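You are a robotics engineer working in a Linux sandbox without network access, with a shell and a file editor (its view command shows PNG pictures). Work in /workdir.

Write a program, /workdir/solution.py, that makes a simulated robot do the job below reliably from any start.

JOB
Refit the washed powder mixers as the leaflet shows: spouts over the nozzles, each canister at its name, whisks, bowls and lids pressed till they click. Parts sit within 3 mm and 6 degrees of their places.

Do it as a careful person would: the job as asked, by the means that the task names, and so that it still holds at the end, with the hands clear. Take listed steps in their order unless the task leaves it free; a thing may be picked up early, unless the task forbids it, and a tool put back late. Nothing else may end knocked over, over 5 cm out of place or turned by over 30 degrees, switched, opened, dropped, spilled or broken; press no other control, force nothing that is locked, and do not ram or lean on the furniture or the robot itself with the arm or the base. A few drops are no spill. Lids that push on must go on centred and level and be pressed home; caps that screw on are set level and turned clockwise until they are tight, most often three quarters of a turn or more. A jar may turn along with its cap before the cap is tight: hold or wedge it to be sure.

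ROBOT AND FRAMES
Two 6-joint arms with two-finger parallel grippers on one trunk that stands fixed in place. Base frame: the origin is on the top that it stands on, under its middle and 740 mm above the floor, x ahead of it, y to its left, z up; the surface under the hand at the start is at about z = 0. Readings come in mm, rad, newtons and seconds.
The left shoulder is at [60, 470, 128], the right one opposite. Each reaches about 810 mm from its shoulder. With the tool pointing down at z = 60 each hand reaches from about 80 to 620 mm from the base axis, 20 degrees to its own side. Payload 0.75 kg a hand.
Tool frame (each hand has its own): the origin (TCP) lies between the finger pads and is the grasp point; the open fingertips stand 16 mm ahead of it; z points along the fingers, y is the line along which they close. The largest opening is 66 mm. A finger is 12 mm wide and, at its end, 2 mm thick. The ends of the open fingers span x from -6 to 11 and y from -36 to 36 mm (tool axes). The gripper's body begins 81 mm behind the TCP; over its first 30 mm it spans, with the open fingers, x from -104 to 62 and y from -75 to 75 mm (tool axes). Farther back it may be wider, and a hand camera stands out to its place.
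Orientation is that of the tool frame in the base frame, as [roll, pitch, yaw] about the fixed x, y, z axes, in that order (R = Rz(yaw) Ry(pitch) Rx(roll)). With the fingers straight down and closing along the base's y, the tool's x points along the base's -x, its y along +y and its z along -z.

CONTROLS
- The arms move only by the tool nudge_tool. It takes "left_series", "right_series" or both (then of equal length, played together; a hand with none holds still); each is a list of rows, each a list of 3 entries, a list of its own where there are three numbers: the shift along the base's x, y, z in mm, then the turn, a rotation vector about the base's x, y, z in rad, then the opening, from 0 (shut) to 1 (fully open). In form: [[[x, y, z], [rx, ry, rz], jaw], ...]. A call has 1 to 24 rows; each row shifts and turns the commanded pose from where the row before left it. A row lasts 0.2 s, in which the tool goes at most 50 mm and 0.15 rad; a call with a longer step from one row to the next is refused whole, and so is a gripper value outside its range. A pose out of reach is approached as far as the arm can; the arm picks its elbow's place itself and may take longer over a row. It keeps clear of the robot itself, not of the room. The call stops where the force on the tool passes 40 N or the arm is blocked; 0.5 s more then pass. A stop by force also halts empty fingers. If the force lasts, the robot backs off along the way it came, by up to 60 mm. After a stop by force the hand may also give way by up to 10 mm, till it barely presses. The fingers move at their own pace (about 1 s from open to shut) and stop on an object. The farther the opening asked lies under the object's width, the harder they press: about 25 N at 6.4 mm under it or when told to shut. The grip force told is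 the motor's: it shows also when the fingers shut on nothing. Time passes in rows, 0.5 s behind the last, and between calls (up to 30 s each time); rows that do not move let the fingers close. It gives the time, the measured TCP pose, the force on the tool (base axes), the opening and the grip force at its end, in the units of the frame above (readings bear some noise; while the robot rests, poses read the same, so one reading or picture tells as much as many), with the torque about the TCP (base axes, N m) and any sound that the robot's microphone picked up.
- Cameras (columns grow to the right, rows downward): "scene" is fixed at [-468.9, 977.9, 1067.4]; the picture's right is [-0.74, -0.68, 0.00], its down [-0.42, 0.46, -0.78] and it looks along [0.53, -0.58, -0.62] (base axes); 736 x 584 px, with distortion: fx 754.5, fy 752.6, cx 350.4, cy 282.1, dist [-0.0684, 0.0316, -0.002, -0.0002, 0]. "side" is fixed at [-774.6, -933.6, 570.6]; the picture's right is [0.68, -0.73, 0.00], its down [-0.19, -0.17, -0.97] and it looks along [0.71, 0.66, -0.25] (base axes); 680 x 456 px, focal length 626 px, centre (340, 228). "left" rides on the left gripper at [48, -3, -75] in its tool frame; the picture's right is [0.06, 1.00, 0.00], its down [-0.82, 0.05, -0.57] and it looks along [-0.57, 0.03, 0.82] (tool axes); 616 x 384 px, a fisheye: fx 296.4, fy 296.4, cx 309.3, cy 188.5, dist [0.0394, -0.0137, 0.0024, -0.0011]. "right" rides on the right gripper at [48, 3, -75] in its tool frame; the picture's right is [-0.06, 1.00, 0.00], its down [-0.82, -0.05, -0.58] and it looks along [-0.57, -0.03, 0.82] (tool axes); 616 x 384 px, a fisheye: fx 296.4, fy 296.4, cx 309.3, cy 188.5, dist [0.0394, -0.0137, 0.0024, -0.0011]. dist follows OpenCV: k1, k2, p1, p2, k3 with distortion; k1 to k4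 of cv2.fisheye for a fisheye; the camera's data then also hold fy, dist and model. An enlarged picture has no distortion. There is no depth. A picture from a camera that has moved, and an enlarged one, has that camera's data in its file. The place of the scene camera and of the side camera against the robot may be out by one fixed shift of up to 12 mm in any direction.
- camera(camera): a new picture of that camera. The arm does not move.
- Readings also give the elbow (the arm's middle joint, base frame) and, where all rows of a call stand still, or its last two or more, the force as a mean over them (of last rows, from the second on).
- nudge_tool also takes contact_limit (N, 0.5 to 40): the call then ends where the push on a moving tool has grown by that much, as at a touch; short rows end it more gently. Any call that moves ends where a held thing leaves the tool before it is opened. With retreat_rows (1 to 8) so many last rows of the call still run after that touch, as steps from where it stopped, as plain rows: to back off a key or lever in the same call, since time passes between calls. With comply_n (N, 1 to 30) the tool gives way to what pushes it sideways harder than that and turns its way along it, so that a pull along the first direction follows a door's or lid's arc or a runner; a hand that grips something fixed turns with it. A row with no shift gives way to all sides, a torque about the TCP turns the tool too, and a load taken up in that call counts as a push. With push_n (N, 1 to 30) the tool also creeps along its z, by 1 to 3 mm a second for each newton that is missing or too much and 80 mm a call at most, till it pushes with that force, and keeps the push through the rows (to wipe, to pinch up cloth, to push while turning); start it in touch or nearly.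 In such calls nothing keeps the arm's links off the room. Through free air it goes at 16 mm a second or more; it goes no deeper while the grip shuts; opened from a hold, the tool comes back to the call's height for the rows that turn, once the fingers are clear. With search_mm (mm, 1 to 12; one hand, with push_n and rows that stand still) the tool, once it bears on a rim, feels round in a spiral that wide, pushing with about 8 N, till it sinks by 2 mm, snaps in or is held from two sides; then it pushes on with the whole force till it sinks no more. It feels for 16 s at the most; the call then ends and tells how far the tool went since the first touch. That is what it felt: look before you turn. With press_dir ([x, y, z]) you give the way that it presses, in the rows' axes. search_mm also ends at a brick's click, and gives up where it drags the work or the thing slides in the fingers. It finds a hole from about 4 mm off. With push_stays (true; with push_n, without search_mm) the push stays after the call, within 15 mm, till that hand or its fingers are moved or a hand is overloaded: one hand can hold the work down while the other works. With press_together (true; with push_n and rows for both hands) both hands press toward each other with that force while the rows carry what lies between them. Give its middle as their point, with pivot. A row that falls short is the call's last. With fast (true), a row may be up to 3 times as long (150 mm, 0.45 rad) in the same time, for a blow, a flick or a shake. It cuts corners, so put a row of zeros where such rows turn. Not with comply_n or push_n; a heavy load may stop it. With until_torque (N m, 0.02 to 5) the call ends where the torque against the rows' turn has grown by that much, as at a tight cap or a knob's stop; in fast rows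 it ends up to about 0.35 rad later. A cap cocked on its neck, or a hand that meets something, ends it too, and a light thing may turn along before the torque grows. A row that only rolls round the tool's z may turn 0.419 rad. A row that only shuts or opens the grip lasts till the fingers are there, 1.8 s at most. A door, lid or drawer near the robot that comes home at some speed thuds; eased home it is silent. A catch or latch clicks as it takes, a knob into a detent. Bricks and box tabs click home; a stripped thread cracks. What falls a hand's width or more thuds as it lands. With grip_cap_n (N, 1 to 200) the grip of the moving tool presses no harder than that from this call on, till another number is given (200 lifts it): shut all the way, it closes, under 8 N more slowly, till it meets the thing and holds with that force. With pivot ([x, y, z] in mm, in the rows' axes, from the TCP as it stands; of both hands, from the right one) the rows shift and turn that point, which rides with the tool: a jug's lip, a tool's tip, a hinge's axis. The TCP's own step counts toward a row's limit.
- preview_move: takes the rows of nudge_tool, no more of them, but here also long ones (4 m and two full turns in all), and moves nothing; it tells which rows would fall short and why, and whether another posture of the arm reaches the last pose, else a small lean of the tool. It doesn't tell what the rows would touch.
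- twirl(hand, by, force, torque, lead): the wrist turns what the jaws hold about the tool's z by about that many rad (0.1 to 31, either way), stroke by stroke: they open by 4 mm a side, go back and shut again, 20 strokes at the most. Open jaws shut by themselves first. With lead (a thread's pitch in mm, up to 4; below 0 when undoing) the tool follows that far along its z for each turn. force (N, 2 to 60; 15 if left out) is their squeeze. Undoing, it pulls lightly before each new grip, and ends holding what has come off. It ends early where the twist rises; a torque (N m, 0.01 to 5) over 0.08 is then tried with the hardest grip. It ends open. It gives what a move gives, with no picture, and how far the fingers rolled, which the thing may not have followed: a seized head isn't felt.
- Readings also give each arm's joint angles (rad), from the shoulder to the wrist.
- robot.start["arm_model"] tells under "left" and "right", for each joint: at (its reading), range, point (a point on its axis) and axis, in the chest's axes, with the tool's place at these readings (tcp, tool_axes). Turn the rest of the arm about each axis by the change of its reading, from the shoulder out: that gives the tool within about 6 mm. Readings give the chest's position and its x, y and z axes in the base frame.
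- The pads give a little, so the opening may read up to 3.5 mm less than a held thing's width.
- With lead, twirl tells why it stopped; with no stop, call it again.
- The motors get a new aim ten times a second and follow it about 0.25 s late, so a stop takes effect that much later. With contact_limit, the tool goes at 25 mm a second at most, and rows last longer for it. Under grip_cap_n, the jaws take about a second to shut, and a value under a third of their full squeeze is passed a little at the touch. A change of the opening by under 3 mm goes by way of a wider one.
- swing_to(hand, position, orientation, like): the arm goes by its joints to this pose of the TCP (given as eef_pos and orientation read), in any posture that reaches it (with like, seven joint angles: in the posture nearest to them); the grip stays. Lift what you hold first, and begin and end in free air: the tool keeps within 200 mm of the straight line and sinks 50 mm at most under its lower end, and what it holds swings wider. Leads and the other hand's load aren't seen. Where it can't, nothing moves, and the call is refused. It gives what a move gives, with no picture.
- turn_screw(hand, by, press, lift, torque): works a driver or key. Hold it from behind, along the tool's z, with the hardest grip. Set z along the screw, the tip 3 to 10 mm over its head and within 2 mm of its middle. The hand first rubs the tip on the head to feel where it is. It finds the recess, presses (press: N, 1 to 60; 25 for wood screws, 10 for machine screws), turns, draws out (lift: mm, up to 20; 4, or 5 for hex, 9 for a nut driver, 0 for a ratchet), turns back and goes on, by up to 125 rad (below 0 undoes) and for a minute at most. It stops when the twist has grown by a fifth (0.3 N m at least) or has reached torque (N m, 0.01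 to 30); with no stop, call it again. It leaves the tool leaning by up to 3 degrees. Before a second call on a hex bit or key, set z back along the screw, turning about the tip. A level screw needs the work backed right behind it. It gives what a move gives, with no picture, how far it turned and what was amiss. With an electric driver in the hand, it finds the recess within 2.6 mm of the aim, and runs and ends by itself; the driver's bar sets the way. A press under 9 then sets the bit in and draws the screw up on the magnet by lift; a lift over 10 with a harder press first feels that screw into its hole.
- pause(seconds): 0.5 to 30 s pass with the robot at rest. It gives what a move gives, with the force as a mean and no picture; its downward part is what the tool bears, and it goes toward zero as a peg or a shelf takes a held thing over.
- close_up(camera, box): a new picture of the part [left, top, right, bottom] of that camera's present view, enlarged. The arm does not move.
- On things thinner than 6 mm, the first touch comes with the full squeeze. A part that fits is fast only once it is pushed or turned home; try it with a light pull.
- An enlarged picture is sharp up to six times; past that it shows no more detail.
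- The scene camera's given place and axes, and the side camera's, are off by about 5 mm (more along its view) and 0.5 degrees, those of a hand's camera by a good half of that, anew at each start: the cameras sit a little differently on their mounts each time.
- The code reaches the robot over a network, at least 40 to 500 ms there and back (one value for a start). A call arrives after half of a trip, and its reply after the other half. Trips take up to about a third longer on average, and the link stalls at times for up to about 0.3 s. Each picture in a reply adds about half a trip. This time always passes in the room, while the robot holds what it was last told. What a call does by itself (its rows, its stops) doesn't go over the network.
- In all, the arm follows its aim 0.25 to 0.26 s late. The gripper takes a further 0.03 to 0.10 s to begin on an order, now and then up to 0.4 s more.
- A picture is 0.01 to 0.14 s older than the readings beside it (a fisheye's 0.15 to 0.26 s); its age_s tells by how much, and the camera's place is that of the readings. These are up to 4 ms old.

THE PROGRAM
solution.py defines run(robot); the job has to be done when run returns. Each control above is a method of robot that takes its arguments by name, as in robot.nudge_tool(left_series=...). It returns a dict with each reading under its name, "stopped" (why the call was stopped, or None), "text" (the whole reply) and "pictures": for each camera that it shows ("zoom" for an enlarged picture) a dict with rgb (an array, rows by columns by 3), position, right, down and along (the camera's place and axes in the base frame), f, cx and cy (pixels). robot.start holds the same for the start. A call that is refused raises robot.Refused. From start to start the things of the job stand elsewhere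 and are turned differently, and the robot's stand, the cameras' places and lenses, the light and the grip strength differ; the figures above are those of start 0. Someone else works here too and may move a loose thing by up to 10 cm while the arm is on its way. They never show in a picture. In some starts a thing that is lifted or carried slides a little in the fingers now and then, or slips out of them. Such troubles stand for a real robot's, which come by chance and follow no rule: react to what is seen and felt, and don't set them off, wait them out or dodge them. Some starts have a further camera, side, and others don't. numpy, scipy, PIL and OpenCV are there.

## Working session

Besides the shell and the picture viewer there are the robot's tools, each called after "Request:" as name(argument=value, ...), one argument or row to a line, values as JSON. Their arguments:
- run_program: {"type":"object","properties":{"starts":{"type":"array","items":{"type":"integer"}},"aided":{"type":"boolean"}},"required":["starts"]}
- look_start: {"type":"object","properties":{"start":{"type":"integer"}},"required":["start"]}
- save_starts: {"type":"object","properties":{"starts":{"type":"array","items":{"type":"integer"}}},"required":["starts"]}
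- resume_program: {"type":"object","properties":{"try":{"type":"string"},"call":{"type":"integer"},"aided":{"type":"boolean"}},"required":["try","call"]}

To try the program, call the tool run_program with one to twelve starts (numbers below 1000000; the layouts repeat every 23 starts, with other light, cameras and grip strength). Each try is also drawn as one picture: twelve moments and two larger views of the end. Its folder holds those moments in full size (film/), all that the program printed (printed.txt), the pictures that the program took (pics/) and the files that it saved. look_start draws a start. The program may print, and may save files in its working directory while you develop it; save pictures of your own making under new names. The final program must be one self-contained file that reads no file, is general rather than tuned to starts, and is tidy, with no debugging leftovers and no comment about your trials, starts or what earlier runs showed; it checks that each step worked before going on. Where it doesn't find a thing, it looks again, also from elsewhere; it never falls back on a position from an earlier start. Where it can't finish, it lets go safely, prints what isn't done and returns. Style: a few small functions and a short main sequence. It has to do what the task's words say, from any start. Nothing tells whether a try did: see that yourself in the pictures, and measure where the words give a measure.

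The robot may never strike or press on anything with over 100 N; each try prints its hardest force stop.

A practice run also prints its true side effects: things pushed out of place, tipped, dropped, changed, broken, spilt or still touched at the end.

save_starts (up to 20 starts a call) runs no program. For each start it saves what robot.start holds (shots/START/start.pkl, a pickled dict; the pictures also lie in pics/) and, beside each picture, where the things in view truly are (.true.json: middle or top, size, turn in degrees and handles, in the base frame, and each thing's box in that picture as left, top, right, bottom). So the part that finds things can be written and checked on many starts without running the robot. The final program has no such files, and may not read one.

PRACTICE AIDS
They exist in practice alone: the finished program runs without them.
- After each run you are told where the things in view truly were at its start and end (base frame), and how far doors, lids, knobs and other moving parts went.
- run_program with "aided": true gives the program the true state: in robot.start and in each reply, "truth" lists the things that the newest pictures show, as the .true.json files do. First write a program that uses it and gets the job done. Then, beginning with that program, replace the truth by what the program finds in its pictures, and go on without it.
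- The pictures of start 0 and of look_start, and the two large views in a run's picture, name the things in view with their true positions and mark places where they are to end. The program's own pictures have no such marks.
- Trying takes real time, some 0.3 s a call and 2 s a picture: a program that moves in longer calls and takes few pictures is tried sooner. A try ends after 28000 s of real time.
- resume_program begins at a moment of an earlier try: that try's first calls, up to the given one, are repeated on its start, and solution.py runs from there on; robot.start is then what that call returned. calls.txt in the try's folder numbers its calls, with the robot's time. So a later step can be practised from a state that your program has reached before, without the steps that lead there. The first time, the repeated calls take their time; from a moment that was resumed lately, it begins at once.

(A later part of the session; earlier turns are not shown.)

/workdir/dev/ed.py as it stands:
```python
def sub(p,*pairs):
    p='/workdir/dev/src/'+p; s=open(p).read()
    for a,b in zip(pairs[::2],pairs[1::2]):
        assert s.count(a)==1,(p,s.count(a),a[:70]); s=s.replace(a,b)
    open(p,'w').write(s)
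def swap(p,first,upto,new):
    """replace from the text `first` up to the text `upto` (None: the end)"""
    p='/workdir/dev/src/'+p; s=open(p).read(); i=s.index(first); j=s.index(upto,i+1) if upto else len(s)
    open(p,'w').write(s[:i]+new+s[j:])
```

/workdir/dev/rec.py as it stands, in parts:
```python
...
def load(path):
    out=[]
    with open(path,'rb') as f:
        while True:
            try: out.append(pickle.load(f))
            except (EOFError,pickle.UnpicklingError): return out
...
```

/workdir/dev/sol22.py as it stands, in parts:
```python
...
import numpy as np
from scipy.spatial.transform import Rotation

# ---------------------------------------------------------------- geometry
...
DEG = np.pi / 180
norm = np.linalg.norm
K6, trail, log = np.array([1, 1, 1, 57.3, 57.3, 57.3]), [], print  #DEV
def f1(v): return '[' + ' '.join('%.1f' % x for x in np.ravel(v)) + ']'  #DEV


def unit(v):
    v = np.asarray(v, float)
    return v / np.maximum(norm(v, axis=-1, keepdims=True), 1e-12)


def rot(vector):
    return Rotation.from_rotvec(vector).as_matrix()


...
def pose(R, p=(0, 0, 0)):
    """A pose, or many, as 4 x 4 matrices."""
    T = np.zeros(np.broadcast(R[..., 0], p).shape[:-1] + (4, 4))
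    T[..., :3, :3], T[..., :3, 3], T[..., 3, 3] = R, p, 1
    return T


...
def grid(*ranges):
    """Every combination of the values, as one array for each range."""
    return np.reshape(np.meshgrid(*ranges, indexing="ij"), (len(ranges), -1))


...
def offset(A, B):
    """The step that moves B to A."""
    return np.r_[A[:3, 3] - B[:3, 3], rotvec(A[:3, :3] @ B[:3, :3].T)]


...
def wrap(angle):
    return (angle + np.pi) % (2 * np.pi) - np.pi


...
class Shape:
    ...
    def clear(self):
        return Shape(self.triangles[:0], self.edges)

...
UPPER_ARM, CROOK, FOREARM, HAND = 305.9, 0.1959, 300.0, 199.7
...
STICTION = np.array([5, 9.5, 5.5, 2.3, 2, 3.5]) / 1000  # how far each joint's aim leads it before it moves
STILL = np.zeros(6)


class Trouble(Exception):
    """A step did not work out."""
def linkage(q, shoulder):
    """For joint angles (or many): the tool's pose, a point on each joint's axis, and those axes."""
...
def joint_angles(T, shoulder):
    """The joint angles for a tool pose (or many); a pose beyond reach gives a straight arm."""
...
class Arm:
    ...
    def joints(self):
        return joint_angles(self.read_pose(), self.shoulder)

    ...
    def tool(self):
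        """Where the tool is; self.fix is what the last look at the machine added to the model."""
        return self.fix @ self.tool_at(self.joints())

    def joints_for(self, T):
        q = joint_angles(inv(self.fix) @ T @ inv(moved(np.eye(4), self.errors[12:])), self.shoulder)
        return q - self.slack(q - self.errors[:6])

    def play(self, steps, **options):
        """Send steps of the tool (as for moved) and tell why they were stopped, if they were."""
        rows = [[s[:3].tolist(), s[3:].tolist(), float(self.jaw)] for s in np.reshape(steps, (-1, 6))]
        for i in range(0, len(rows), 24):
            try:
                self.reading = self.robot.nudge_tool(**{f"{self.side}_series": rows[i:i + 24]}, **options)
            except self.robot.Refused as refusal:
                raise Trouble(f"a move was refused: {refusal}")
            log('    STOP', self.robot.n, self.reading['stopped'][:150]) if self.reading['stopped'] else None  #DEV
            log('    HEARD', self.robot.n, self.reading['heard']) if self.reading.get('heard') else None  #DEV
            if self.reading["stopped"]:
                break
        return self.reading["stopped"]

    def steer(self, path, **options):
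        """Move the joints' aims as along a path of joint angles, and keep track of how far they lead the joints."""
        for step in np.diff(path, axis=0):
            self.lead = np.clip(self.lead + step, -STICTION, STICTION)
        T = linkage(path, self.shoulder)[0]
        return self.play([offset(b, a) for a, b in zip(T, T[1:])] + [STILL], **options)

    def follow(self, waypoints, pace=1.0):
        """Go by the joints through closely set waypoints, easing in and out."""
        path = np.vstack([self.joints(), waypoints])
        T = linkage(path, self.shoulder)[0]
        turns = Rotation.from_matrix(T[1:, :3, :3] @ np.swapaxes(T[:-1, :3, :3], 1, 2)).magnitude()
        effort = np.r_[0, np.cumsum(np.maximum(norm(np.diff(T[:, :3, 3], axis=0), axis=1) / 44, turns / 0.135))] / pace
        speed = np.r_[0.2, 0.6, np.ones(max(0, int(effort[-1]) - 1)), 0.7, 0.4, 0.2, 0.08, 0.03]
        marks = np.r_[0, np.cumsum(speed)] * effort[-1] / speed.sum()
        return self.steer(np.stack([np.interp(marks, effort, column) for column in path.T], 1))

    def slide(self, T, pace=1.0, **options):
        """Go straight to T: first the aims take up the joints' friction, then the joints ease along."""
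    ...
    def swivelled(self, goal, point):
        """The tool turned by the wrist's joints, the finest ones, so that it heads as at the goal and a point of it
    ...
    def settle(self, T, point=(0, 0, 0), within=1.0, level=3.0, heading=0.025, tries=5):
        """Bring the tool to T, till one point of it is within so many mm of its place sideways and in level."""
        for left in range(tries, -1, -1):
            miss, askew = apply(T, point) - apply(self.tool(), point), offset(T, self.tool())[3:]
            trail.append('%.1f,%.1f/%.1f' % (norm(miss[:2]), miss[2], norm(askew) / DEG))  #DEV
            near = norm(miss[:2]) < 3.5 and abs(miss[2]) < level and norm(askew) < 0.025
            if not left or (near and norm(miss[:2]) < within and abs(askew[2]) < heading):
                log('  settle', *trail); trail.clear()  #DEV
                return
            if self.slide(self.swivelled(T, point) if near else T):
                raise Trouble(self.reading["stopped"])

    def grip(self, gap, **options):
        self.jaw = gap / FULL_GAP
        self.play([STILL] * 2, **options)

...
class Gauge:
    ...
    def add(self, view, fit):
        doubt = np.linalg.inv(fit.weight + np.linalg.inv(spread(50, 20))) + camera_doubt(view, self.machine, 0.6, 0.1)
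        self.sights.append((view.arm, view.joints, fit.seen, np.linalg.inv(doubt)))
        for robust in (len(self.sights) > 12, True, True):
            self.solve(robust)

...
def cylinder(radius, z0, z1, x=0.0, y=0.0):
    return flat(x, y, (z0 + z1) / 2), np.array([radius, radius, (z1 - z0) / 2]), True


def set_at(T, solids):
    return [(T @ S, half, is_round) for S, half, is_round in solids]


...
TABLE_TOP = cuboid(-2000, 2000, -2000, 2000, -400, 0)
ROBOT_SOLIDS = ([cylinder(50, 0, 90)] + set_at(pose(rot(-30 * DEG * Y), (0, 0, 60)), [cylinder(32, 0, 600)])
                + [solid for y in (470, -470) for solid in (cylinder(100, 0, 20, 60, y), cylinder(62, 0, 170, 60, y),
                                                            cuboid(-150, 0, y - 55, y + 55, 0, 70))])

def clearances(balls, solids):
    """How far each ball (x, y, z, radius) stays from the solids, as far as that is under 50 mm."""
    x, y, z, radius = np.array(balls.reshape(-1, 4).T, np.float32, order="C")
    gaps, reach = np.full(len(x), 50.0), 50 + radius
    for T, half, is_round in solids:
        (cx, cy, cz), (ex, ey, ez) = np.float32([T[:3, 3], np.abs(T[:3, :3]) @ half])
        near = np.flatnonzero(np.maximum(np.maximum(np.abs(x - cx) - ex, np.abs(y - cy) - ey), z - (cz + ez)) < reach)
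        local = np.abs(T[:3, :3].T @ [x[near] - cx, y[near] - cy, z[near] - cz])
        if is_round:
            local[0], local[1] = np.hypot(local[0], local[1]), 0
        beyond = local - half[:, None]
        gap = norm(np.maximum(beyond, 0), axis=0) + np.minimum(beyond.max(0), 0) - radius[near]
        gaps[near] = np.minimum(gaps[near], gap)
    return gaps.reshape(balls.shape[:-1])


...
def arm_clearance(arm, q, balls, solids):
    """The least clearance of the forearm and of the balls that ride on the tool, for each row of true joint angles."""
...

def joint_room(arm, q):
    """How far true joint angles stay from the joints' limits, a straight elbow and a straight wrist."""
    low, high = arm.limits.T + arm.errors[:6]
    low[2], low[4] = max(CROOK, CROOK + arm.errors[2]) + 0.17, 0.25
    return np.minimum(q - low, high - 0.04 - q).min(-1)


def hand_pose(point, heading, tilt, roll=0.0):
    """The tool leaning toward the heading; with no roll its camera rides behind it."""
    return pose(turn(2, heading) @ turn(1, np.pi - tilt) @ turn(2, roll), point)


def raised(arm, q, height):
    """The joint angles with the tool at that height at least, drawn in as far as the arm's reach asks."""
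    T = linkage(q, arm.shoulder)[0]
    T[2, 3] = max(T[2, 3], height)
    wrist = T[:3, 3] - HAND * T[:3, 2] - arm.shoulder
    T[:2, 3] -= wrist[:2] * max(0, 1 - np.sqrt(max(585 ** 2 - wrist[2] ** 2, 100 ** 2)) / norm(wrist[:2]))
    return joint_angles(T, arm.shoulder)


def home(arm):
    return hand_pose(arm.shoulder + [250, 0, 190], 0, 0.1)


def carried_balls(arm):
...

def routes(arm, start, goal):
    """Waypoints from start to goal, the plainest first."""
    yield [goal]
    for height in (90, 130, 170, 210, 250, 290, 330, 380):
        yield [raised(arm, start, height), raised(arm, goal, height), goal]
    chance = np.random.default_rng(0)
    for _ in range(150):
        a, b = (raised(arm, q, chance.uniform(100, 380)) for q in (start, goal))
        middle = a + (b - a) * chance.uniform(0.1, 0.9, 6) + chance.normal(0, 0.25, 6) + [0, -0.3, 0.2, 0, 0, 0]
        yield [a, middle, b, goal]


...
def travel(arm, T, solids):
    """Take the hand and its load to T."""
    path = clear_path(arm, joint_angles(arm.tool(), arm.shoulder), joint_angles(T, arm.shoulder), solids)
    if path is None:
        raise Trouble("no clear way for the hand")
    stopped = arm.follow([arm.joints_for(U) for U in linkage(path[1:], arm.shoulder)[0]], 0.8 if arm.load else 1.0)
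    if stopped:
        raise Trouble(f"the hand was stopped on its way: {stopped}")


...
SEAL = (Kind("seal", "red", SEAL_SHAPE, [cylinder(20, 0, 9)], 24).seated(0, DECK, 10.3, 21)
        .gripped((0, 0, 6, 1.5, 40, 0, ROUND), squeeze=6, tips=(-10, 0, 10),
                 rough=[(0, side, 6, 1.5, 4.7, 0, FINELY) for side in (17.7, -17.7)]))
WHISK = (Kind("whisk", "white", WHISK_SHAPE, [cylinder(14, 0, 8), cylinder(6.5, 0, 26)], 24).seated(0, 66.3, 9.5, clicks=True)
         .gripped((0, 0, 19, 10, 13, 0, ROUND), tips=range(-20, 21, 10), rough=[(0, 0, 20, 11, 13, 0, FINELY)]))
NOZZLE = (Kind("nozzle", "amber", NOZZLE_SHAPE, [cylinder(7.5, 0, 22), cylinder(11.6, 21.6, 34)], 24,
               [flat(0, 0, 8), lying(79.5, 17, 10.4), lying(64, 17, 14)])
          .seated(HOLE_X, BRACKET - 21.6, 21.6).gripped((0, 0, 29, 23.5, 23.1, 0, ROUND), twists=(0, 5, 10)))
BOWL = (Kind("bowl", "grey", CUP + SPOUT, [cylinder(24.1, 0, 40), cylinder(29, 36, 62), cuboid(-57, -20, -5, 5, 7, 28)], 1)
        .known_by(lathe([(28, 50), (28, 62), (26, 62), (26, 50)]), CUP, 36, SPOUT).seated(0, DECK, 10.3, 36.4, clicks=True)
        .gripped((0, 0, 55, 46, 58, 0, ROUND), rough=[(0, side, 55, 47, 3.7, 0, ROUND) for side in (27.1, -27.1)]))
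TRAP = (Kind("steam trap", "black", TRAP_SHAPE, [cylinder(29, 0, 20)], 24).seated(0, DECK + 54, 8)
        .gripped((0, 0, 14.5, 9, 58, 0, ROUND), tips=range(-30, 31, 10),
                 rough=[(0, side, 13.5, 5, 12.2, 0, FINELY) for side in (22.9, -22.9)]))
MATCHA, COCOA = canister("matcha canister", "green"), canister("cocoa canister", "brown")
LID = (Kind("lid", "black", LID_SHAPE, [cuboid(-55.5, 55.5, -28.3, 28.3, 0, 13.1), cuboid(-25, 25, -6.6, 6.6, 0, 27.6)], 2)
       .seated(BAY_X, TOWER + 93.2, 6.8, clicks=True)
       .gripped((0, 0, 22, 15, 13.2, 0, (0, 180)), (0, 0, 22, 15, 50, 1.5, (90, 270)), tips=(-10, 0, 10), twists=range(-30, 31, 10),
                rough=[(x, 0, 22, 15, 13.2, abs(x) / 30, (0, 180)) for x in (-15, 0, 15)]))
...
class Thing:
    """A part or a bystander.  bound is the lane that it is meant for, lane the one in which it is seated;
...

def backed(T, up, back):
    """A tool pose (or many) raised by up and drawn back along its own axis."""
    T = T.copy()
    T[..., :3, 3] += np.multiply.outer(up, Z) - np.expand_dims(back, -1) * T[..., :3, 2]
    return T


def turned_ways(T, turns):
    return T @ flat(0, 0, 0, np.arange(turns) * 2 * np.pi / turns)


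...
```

```bash
cd /workdir; export OMP_NUM_THREADS=1 OPENBLAS_NUM_THREADS=1
PYTHONPATH=$PYTHONPATH:dev python3 - <<'E'
from ed import *
sub('a_geom.py','''from scipy.spatial.transform import Rotation
''','''from scipy.sparse.csgraph import dijkstra
from scipy.spatial.transform import Rotation
''')
swap('g_room.py','ROBOT_SOLIDS =','def clearances','''ROBOT_SOLIDS = ([cylinder(50, 0, 90), cylinder(70, 380, 600, -181)] + set_at(pose(rot(-20 * DEG * Y), (10, 0, 60)), [cylinder(22, 0, 450)])
                + [cylinder(radius, 0, top, 60, y) for y in (470, -470) for radius, top in ((132, 20), (115, 80), (62, 170))])


''')
swap('g_room.py','def joint_room','def hand_pose','''def joint_room(arm, q):
    """How far true joint angles stay from the joints' limits, a straight elbow and a straight wrist."""
    low, high = np.clip(arm.limits.T + arm.errors[:6] + [[0.06], [-0.06]], -2.9, 2.9)
    low[2], low[4] = CROOK + max(0, arm.errors[2]) + 0.22, 0.25
    return np.minimum(q - low, high - q).min(-1)


''')
swap('g_room.py','def raised','def home','''def backed(T, up, back):
    """A tool pose (or many) raised by up and drawn back along its own axis."""
    return pose(T[..., :3, :3], T[..., :3, 3] + np.multiply.outer(up, Z) - np.expand_dims(back, -1) * T[..., :3, 2])


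''')
swap('j_plan.py','def backed','def turned_ways','')
swap('g_room.py','def routes',None,'''def spills(arm):
    return arm.load is not None and arm.load.kind in (MATCHA, COCOA)


def stepping_stones(arm, ends):
    """Joint angles to choose a way from: its two ends, places over them, and many more round the straight way."""
    chance = np.random.default_rng(0)
    over = [backed(T, *grid((0, 25, 60, 110, 170), (0, 30, 70)))[1:] for T in linkage(ends, arm.shoulder)[0]]
    q = ends[0] + chance.uniform(-0.1, 1.1, (1200, 1)) * (ends[1] - ends[0])
    q += chance.normal([0, -0.3, 0, 0, 0, 0], [0.35, 0.3, 0.4, 0.25, 0.35, 0.2], q.shape) * chance.uniform(0.2, 1.2, (len(q), 1))
    if spills(arm):
        T, points, _ = linkage(q, arm.shoulder)
        R = rot(1.8 * np.cross(T[:, :3, :3] @ arm.load.in_hand[:3, 2], unit(T[:, :3, :3] @ arm.load.in_hand[:3, 2] + Z))) @ T[:, :3, :3]
        q = joint_angles(pose(R, points[:, 3] + HAND * R[..., 2]), arm.shoulder)
    return np.vstack([ends, joint_angles(np.vstack(over), arm.shoulder), q])


class Way:
    """A way for a hand and its load from one set of true joint angles to another."""

    def __init__(self, arm, ends, solids):
        self.arm, self.ends, self.solids, self.balls = arm, ends, solids, carried_balls(arm)
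        self.end_gaps, self.end_room = arm_clearance(arm, ends, self.balls, solids), joint_room(arm, ends).min()

    def tolls(self, q):
        """1 in the open, more near things and the joints' limits, and inf where the arm must not be."""
        gaps, room = arm_clearance(self.arm, q, self.balls, self.solids), joint_room(self.arm, q)
        least = np.minimum(10, np.min(self.end_gaps - 1.5 + 0.03 * norm((q[:, None] - self.ends) * LEVERS, axis=2), 1))
        tolls = 1 + (np.maximum(0, 35 - gaps) / 10) ** 2 + (np.maximum(0, 0.25 - room) / 0.1) ** 2
        if spills(self.arm):
            tolls += ((1 - (linkage(q, self.arm.shoulder)[0] @ self.arm.load.in_hand)[:, 2, 2]) / 0.025) ** 2
        return np.where((gaps > least) & (room > min(0.04, self.end_room - 0.01)), tolls, np.inf)

    def costs(self, starts, goals):
        """What it costs to go straight by the joints from each start to its goal."""
        legs = [between(a, b) for a, b in zip(starts, goals)]
        tolls = np.split(self.tolls(np.vstack(legs)), np.cumsum([len(leg) for leg in legs[:-1]], dtype=int))
        return np.array([toll.mean() for toll in tolls]) * (norm((goals - starts) * LEVERS, axis=1) + 1)

    def cheapest(self, stones, costs):
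        """The cheapest chain of stones from the first to the second; the costs are guesses till they are checked."""
        checked = np.zeros(costs.shape, bool)
        for _ in range(200):
            totals, before = dijkstra(costs, indices=0, return_predecessors=True)
            if np.isinf(totals[1]):
                break
            chain = [1]
            while chain[0]:
                chain.insert(0, before[chain[0]])
            legs = [(a, b) for a, b in zip(chain, chain[1:]) if not checked[a, b]]
            if not legs:
                return stones[chain]
            a, b = np.transpose(legs)
            costs[a, b] = costs[b, a] = self.costs(stones[a], stones[b])
            checked[a, b] = checked[b, a] = True
        raise Trouble("no clear way for the hand")

    def find(self):
        """The corners of the way."""
        if self.costs(self.ends[:1], self.ends[1:])[0] < 1.3 * norm((self.ends[1] - self.ends[0]) * LEVERS) + 60:
            return self.ends
        stones = stepping_stones(self.arm, self.ends)
        tolls = self.tolls(stones)
        keep = np.union1d([0, 1], np.flatnonzero(np.isfinite(tolls))[:350])
        stones, tolls = stones[keep], np.minimum(tolls[keep], 30)
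        lengths = norm((stones[:, None] - stones) * LEVERS, axis=2) + 1
        near = lengths <= np.sort(lengths, 1)[:, :20].max(1)
        corners = self.cheapest(stones, np.where(near | near.T, lengths * (tolls[:, None] + tolls) / 2 + 15, np.inf))
        corners = np.vstack([corners[0], corners[-1], corners[1:-1]])
        return self.cheapest(corners, norm((corners[:, None] - corners) * LEVERS, axis=2) + 1)


def travel(arm, T, solids):
    """Take the hand and its load to T."""
    way = Way(arm, np.array([arm.true_joints(), joint_angles(T, arm.shoulder)]), solids)
    corners = way.find()
    path = np.vstack([between(a, b)[1:] for a, b in zip(corners, corners[1:])])
    pace = (0.8 if arm.load else 1.0) / np.minimum(way.tolls(path), 9) ** 0.25
    log('  way', len(corners), 'gap %.0f room %.2f' % (arm_clearance(arm, path, way.balls, solids).min(), joint_room(arm, path).min())) if pace.min() < 0.5 else None  #DEV
    stopped = arm.follow([arm.joints_for(U) for U in linkage(path, arm.shoulder)[0]], pace)
    if stopped:
        raise Trouble(f"the hand was stopped on its way: {stopped}")
''')
sub('g_room.py','''def spills(arm):''','''def between(a, b):
    return np.linspace(a, b, 2 + int(norm((b - a) * LEVERS) / 14))


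def spills(arm):''')
sub('e_arm.py','''STILL = np.zeros(6)
''','''LEVERS = np.array([450, 400, 300, 90, 180, 70])  # about how far the hand goes with a radian of each joint
STILL = np.zeros(6)
''','''    def joints_for(self, T):''','''    def true_joints(self):
        return self.joints() + wrap(joint_angles(self.tool(), self.shoulder) - self.joints())

    def joints_for(self, T):''','''            log('    STOP', self.robot.n, self.reading['stopped'][:150]) if self.reading['stopped'] else None  #DEV
''','''            stopped = self.reading["stopped"] or next((self.reading[key] for key in self.reading if "out of reach" in key), None)
            log('    STOP', self.robot.n, stopped[:110]) if stopped and 'it sank' not in stopped else None  #DEV
''','''            if self.reading["stopped"]:
                break
        return self.reading["stopped"]
''','''            if stopped:
                return stopped
''','''        effort = np.r_[0, np.cumsum(np.maximum(norm(np.diff(T[:, :3, 3], axis=0), axis=1) / 44, turns / 0.135))] / pace
''','''        effort = np.r_[0, np.cumsum(np.maximum(norm(np.diff(T[:, :3, 3], axis=0), axis=1) / 44, turns / 0.135) / pace)]
''','def follow(self, waypoints, pace=1.0):','def follow(self, waypoints, pace):',
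'''        return self.play([offset(b, a) for a, b in zip(T, T[1:])] + [STILL], **options)
''','''        steps = [offset(b, a) for a, b in zip(T, T[1:])]
        shares = [int(max(norm(step[:3]) / 49, norm(step[3:]) / 0.148)) + 1 for step in steps]
        return self.play([step / n for step, n in zip(steps, shares) for _ in range(n)] + [STILL], **options)
''','''            if not left or (near and norm(miss[:2]) < within and abs(askew[2]) < heading):
                log('  settle', *trail); trail.clear()  #DEV
                return
            if self.slide(self.swivelled(T, point) if near else T):
                raise Trouble(self.reading["stopped"])
''','''            if not left or (near and norm(miss[:2]) < within and abs(askew[2]) < heading):
                break
            stopped = self.slide(self.swivelled(T, point) if near else T)
            if stopped:
                raise Trouble(f"the hand was stopped: {stopped}")
        log('  settle', *trail); trail.clear()  #DEV
        if norm(miss[:2]) > within + 3 or abs(miss[2]) > level + 4 or norm(askew) > 0.05:
            raise Trouble("the hand does not get to its place")
''')
E
python3 dev/build.py; cat > dev/t21.py <<'E'
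from tools import *
import glob,time
KINDS=[SEAL,WHISK,NOZZLE,BOWL,TRAP,MATCHA,COCOA,LID]
class A:
    def read(s,k): return s.gap
LIM=np.array([[-3.05433,3.05433],[-1.81514,1.22173],[0.03491,3.10669],[-3.05433,3.05433],[-1.8326,2.19911],[-3.05433,3.05433]])
import sol22
rows=[]; seen=set()
for f in sorted(glob.glob('/workdir/dev/cache/paths_*.pkl'))[int(sys.argv[1])::int(sys.argv[2])]:
    for p in pickle.load(open(f,'rb'))[14:90]:
        key=tuple(np.round(np.r_[p['start'],p['goal']],1))
        if key in seen: continue
        seen.add(key)
        a=A(); a.shoulder=np.array([60,470 if p['side']=='left' else -470,128]); a.limits=LIM; a.errors=p['errors']; a.jaw=p['jaw']; a.gap=p['gap']; a.load=None
        if p['load']: a.load=Thing(KINDS[p['load'][0]],None); a.load.in_hand=p['load'][1]
        solids=ROBOT_SOLIDS+p['solids'][len(sol22.ROBOT_SOLIDS):]
        t=time.time(); w=Way(a,np.array([p['start'],p['goal']]),solids)
        try: c=w.find()
        except Trouble: print('FAIL',p['run'],p['n'],p['ok'],a.load and a.load.kind.name,f1(w.end_gaps),'%.2f'%w.end_room,np.round(p['start'],1),np.round(p['goal'],1),'%.1fs'%(time.time()-t)); continue
        t=time.time()-t; path=np.vstack([between(x,y) for x,y in zip(c,c[1:])]); g=arm_clearance(a,path,w.balls,solids); far=norm((path[:,None]-w.ends)*LEVERS,axis=2).min(1)
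        T=linkage(path,a.shoulder)[0]; tilt=np.arccos((T@a.load.in_hand)[:,2,2].min())/DEG if spills(a) else 0
        rows.append((t,len(c),len(path)*14/(norm((c[0]-c[-1])*LEVERS)+100),np.r_[g[far>80],50].min(),joint_room(a,path).min()-min(0.25,w.end_room),tilt,T[:,2,3].max()-T[[0,-1],2,3].max()))
R=np.array(rows); print(len(R))
for n,c in zip('time corners detour gap room tilt rise'.split(),R.T): print(n,np.percentile(c,[0,2,10,50,90,98,100]))
E
(python3 -u dev/t21.py 0 2 > /tmp/p1.txt 2>&1 &); python3 -u dev/t21.py 1 2; sleep 5; cat /tmp/p1.txt
```

```text
326
time [0.   0.01 0.01 0.02 0.54 0.8  1.12]
corners [2. 2. 2. 2. 5. 7. 9.]
detour [0.33 0.67 0.76 0.9  1.12 1.31 1.73]
gap [16.48 21.   28.3  47.4  50.   50.   50.  ]
room [-0.06  0.    0.    0.09  0.31  0.45  0.56]
tilt [ 0.    0.    0.    0.    0.    5.74 11.83]
rise [  0.     0.     0.     0.    67.99 128.62 195.31]
298
time [0.   0.01 0.01 0.04 0.53 0.88 1.34]
corners [ 2.  2.  2.  2.  6.  7. 11.]
detour [0.25 0.66 0.77 0.92 1.17 1.36 1.72]
gap [13.95 20.26 25.98 41.28 50.   50.   50.  ]
room [-0.09 -0.    0.    0.09  0.32  0.49  0.62]
tilt [ 0.    0.    0.    0.    0.    4.31 10.21]
rise [  0.     0.     0.     0.    71.6  146.09 207.67]
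```

```bash
cd /workdir; wc -l dev/src/*
```

```text
  102 dev/src/a_geom.py
  130 dev/src/b_shape.py
   61 dev/src/c_models.py
  128 dev/src/d_view.py
  183 dev/src/e_arm.py
   76 dev/src/f_gauge.py
  180 dev/src/g_room.py
   30 dev/src/h_start.py
   95 dev/src/i_kinds.py
   98 dev/src/j_plan.py
   61 dev/src/k_bench.py
  173 dev/src/l_find.py
   89 dev/src/l_survey.py
  199 dev/src/m_work.py
  103 dev/src/n_main.py
 1708 total
```

```bash
cd /workdir; cat dev/src/a_geom.py dev/src/b_shape.py dev/src/c_models.py
```

```text
"""Refit the two powder mixers.

Every part is found by colour, measured by fitting its known shape to the
edges in a hand camera's picture, gripped, measured again in the fingers and
set in its place.  The machine itself is the gauge: its edges tell where the
hand truly is, whatever the motors read.  Lengths are in mm, angles in rad.
"""
import itertools

import cv2
import numpy as np
from scipy.sparse.csgraph import dijkstra
from scipy.spatial.transform import Rotation

# ---------------------------------------------------------------- geometry

X, Y, Z = np.eye(3)
DEG = np.pi / 180
norm = np.linalg.norm
K6, trail, log = np.array([1, 1, 1, 57.3, 57.3, 57.3]), [], print  #DEV
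def f1(v): return '[' + ' '.join('%.1f' % x for x in np.ravel(v)) + ']'  #DEV


def unit(v):
    v = np.asarray(v, float)
    return v / np.maximum(norm(v, axis=-1, keepdims=True), 1e-12)


def rot(vector):
    return Rotation.from_rotvec(vector).as_matrix()


def rotvec(R):
    return Rotation.from_matrix(R).as_rotvec()


def turn(axis, angles):
    """Rotation matrices about the x (0), y (1) or z (2) axis."""
    R, i, j = np.zeros(np.shape(angles) + (3, 3)), (axis + 1) % 3, (axis + 2) % 3
    R[..., axis, axis], R[..., j, i], R[..., i, j] = 1, np.sin(angles), -np.sin(angles)
    R[..., i, i] = R[..., j, j] = np.cos(angles)
    return R


def pose(R, p=(0, 0, 0)):
    """A pose, or many, as 4 x 4 matrices."""
    T = np.zeros(np.broadcast(R[..., 0], p).shape[:-1] + (4, 4))
    T[..., :3, :3], T[..., :3, 3], T[..., 3, 3] = R, p, 1
    return T


def flat(x, y, z=0.0, yaw=0.0):
    return pose(turn(2, yaw), np.stack(np.broadcast_arrays(x, y, z), -1))


def inv(T):
    R = np.swapaxes(T[..., :3, :3], -1, -2)
    return pose(R, -(R @ T[..., :3, 3:])[..., 0])


def grid(*ranges):
    """Every combination of the values, as one array for each range."""
    return np.reshape(np.meshgrid(*ranges, indexing="ij"), (len(ranges), -1))


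def apply(T, points):
    """Points carried by a pose, or by each of many."""
    shift = T[:3, 3] if T.ndim == 2 else T[:, None, :3, 3]
    return np.asarray(points, float) @ np.swapaxes(T[..., :3, :3], -1, -2) + shift


def moved(T, step):
    """T shifted by step[:3] and turned about its own origin by step[3:], in its parent's axes."""
    return pose(rot(step[3:]) @ T[:3, :3], T[:3, 3] + step[:3])


def shifted(T, shift):
    return pose(T[:3, :3], T[:3, 3] + shift)


def offset(A, B):
    """The step that moves B to A."""
    return np.r_[A[:3, 3] - B[:3, 3], rotvec(A[:3, :3] @ B[:3, :3].T)]


def from_axes(axes, origin):
    u, _, vt = np.linalg.svd(np.array(axes, float).T)
    return pose(u @ vt, origin)


def yaw_of(T):
    return np.arctan2(T[1, 0], T[0, 0])


def wrap(angle):
    return (angle + np.pi) % (2 * np.pi) - np.pi


def angle_between(a, b):
    return np.arctan2(norm(np.cross(a, b)), np.dot(a, b))


# ------------------------------------------------------------------ shapes

class Shape:
    """Triangles that hide things, and points along the edges that a picture can show.

    An edge row holds the point, its tangent, the normals of the two faces that meet there,
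    whether they make a crease, and how truly the edge is modelled (mm).
    """

    def __init__(self, triangles, edges):
        self.triangles, self.edges = triangles, edges

    def __add__(self, other):
        return Shape(np.vstack([self.triangles, other.triangles]), np.vstack([self.edges, other.edges]))

    def placed(self, T):
        edges = self.edges.copy()
        edges[:, :3] = apply(T, edges[:, :3])
        for i in (3, 6, 9):
            edges[:, i:i + 3] = edges[:, i:i + 3] @ T[:3, :3].T
        return Shape(apply(T, self.triangles), edges)

    def clear(self):
        return Shape(self.triangles[:0], self.edges)

    def edgeless(self):
        return Shape(self.triangles, self.edges[:0])

    def specks(self, count):
        """Points strewn evenly over the faces."""
        chance, t = np.random.default_rng(0), self.triangles
        areas = np.cumsum(norm(np.cross(t[:, 1] - t[:, 0], t[:, 2] - t[:, 0]), axis=1))
        chosen = t[np.searchsorted(areas, (np.arange(count) + 0.5) / count * areas[-1])]
        return np.sum(chosen * chance.dirichlet((1, 1, 1), count)[..., None], 1)

    def outline(self, eye):
        """The creases and silhouettes that face the eye."""
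        e = self.edges
        a, b = (np.sum(e[:, i:i + 3] * (eye - e[:, :3]), 1) > 0 for i in (6, 9))
        return e[(a != b) | ((e[:, 12] > 0) & a)]


NOTHING = Shape(np.zeros((0, 3, 3)), np.zeros((0, 14)))


def solid(corners, quads, slack, spacing=2.37):
    """A shape from four-sided faces whose corners run counter-clockwise seen from outside."""
    corners, quads = np.array(corners, float), np.array(quads)
    c = corners[quads]
    normals = unit(np.cross(c[:, 2] - c[:, 0], c[:, 3] - c[:, 1]))
    sides = {}
    for normal, quad in zip(normals, quads):
        for i, j in zip(quad, np.roll(quad, -1)):
            sides.setdefault((min(i, j), max(i, j)), []).append(normal)
    edges = []
    for (i, j), faces in sides.items():
        a, b = corners[i], corners[j]
        crease = len(faces) == 1 or faces[0] @ faces[1] < 0.85
        length = norm(b - a)
        if length > 0.1 and (crease or faces[0] @ faces[1] < 0.99999):
            count = int(length / spacing) + 1
            tail = np.r_[(b - a) / length, faces[0], faces[-1], crease, slack]
            edges += [np.r_[a + (b - a) * (k + 0.5) / count, tail] for k in range(count)]
    triangles = np.vstack([c[:, [0, 1, 2]], c[:, [0, 2, 3]]])
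    area = norm(np.cross(triangles[:, 1] - triangles[:, 0], triangles[:, 2] - triangles[:, 0]), axis=1)
    return Shape(triangles[area > 1e-6], np.array(edges).reshape(-1, 14))


def loft(rings, slack, **more):
    """The skin over rings of equally many corners; a last ring like the first closes it."""
    rings = np.array(rings, float)
    closed = np.allclose(rings[0], rings[-1])
    m, n = len(rings) - closed, rings.shape[1]
    quads = [[i * n + k, i * n + (k + 1) % n, (i + 1) % m * n + (k + 1) % n, (i + 1) % m * n + k]
             for i in range(len(rings) - 1) for k in range(n)]
    return solid(rings[:m].reshape(-1, 3), quads, slack, **more)


def lathe(profile, slack=0.15, sides=40):
    """A round shape from (radius, height) pairs that run up its outside."""
    a = np.arange(sides) * 2 * np.pi / sides
    return loft([np.c_[r * np.cos(a), r * np.sin(a), 0 * a + z] for r, z in profile], slack)


def rectangle(x0, x1, y0, y1, z):
    return [(x0, y0, z), (x1, y0, z), (x1, y1, z), (x0, y1, z)]


def block(corners, slack):
    return solid(corners, [[3, 2, 1, 0], [4, 5, 6, 7], [0, 1, 5, 4], [1, 2, 6, 5], [2, 3, 7, 6], [3, 0, 4, 7]], slack)


def box(x0, x1, y0, y1, z0, z1, slack=0.15):
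    return block(rectangle(x0, x1, y0, y1, z0) + rectangle(x0, x1, y0, y1, z1), slack)


def walls(x0, x1, y0, y1, z0, z1, thick, slack=0.15):
    outer, inner = (x0, x1, y0, y1), (x0 + thick, x1 - thick, y0 + thick, y1 - thick)
    return loft([rectangle(*outer, z0), rectangle(*outer, z1), rectangle(*inner, z1), rectangle(*inner, z0)], slack)


def label(corners):
    return solid(corners, [[0, 1, 2, 3]], 0.1, spacing=1.53).clear()


def pipe(path, radius, slack=0.3):
    """A round pipe along (x, z) points."""
    path = np.array([(x, 0, z) for x, z in path], float)
    legs = unit(np.diff(path, axis=0))
    along = unit(np.vstack([legs[:1], legs[:-1] + legs[1:], legs[-1:]]))
    a = np.arange(16)[:, None] * np.pi / 8
    return loft([p + radius * (np.cos(a) * Y + np.sin(a) * np.cross(t, Y)) for p, t in zip(path, along)], slack)


def hidden(points, triangles, margin=0.6):
    """Which points lie behind a triangle, both given from the eye."""
    normals = np.cross(triangles[:, 1] - triangles[:, 0], triangles[:, 2] - triangles[:, 0])
    facing = np.sum(normals * triangles[:, 0], 1) < 0
    triangles, normals = triangles[facing], normals[facing]
    rays = unit(points)
    inside = np.ones((len(points), len(triangles)), bool)
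    for k in range(3):
        inside &= rays @ np.cross(triangles[:, k], triangles[:, (k + 1) % 3]).T <= 0
    i, j = np.nonzero(inside)
    depth = np.sum(normals[j] * triangles[j, 0], 1) / np.minimum(np.sum(normals[j] * rays[i], 1), -1e-9)
    covered = np.zeros(len(points), bool)
    covered[i[depth < norm(points[i], axis=1) - margin]] = True
    return covered


# ------------------------------------------------- the machine and its parts
# The machine's origin lies on the table between its two bosses, x toward its tower.
# A part's origin is the middle of its underside; a spout points along its -x.

LANES = (55.0, -55.0)
DECK, BRACKET, TOWER = 54.6, 35.8, 140.0
HOLE_X, BAY_X = -52.0, 102.0


def bend(start, corner, end, count=5):
    t = np.linspace(0, 1, count)[:, None]
    return list((1 - t) ** 2 * start + 2 * t * (1 - t) * corner + t ** 2 * end)


def machine_shape():
    shape = (box(-34.3, 39.6, -99.2, 99.2, 3.1, DECK, 0.7) + box(39.6, 165.2, -99.2, 99.2, 3.1, TOWER, 0.7)
             + box(-67.8, -34.3, -79.6, 79.6, BRACKET - 4, BRACKET, 0.2) + box(-36.5, 168, -117.4, 117.4, 0.6, 3.1, 0.6)
             + label([(39.6, 20.1, 77.9), (39.6, -20.1, 77.9), (39.6, -20.1, 118), (39.6, 20.1, 118)]))
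    lane = (lathe([(14.8, DECK), (14.8, 63.2), (13.5, 64.9), (0, 64.9)], 0.3)
            + lathe([(2.9, 64.9), (2.9, 74.8), (1.9, 75.8), (0, 75.8)], 0.3, 12)
            + lathe([(8.47, BRACKET), (8.45, BRACKET)]).clear().placed(flat(HOLE_X, 0))
            + loft([rectangle(42.1 + i, 161.7 - i, i - 32.6, 32.6 - i, z)
                    for i, z in ((0, TOWER), (0, 147.9), (2.4, 147.9), (4, 146.3), (4, TOWER))], 0.3, spacing=4.1)
            + label(rectangle(91, 113.1, -23.1, 23.1, TOWER))
            + label([(39.6, 31, 121), (39.6, -31, 121), (39.6, -31, 135), (39.6, 31, 135)]))
    return sum((lane.placed(flat(0, y)) for y in LANES), shape)


def finger_shape():
    """The finger on the tool's +y side, with the jaws shut."""
    horn = block([(-25.2, 6.7, -51.2), (21.7, 7.1, -51.2), (21.7, 32.8, -51.2), (-25.2, 32.8, -51.2)]
                 + rectangle(-1.2, 9, 0, 1.55, 15.9), 0.1)
    drum = lathe([(0, 0), (13.5, 0), (13.5, 28), (0, 28)], sides=12).placed(pose(rot(-X * np.pi / 2), (13, 5.5, -48)))
    return Shape(horn.triangles, horn.edges[horn.edges[:, 2] > -40]) + (drum + box(-25, 21, 6.5, 34, -80, -51)).edgeless()


def fingers(gap):
    one = FINGER.placed(flat(0, gap / 2))
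    other = one.placed(np.diag([1.0, -1, 1, 1]))
    return one + Shape(other.triangles[:, ::-1], other.edges)


MACHINE, FINGER = machine_shape(), finger_shape()
SEAL_SHAPE = lathe([(16.55, 0), (18.8, 0), (20, 1.3), (20, 7.7), (18.8, 9), (16.55, 9), (15.35, 7.7), (15.35, 1.3), (16.55, 0)])
WHISK_SHAPE = lathe([(0, 0), (14, 0), (14, 1.4), (6.47, 1.4)] + bend((6.47, 23), (6.47, 26), (3.5, 26)) + [(0, 26)], sides=32)
NOZZLE_SHAPE = lathe([(5, 0), (7.53, 0), (7.53, 21.6), (11.55, 21.6), (11.55, 34), (9.25, 34), (9.25, 24), (5, 22), (5, 0)],
                     sides=32)
CUP = lathe([(24.1, 0), (24.1, 32), (25, 36), (28.1, 42), (29, 46), (29, 62), (26.3, 62), (25.3, 60), (25.3, 46),
             (20.65, 33), (20.65, 0), (24.1, 0)], 0.25)
SPOUT = pipe([(-22, 23)] + bend((-44, 21), (-52, 20.3), (-52, 13)) + [(-52, 7.3)], 5)
TRAP_SHAPE = lathe([(23, 0), (24.3, 0), (24.3, 8), (29, 8), (29, 18), (28.5, 20), (20.9, 20), (16.85, 13.6), (23, 8), (23, 0)])
CHUTE = pipe([(-55, 23)] + bend((-86, 23), (-96.4, 23), (-96.4, 12)) + [(-96.4, 5)], 9.2, 0.6)
CANISTER_SHAPE = (walls(-55.1, 55.1, -27.9, 27.9, 0, 35.3, 2.7, 0.4) + walls(-55.1, 55.1, -27.9, 27.9, 35.3, 100, 2.7).clear()
                  + CHUTE + label([(-55.1, 22.5, 63.3), (-55.1, -22.5, 63.3), (-55.1, -22.5, 79.2), (-55.1, 22.5, 79.2)]))
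LID_SHAPE = (box(-55.5, 55.5, -28.25, 28.25, 6.8, 13.1, 0.3) + box(-51.3, 51.3, -24.1, 24.1, 0, 6.8, 0.4)
             + box(-25, 25, -6.6, 6.6, 13.1, 27.6, 0.6))
STAND_SHAPE = sum((lathe([(11.4, 8), (11.4, 22), (8.5, 22), (8.5, 8)], 0.5, 16).placed(flat(x, 0)) for x in (26, -26)),
                  box(-50, 50, -25, 25, 0, 8, 0.6))
LEAFLET_SHAPE = solid([(-96.5, 210, 0), (-96.5, -210, 0), (0, -210, 265), (0, 210, 265)], [[0, 1, 2, 3]], 1.5, spacing=6)
```

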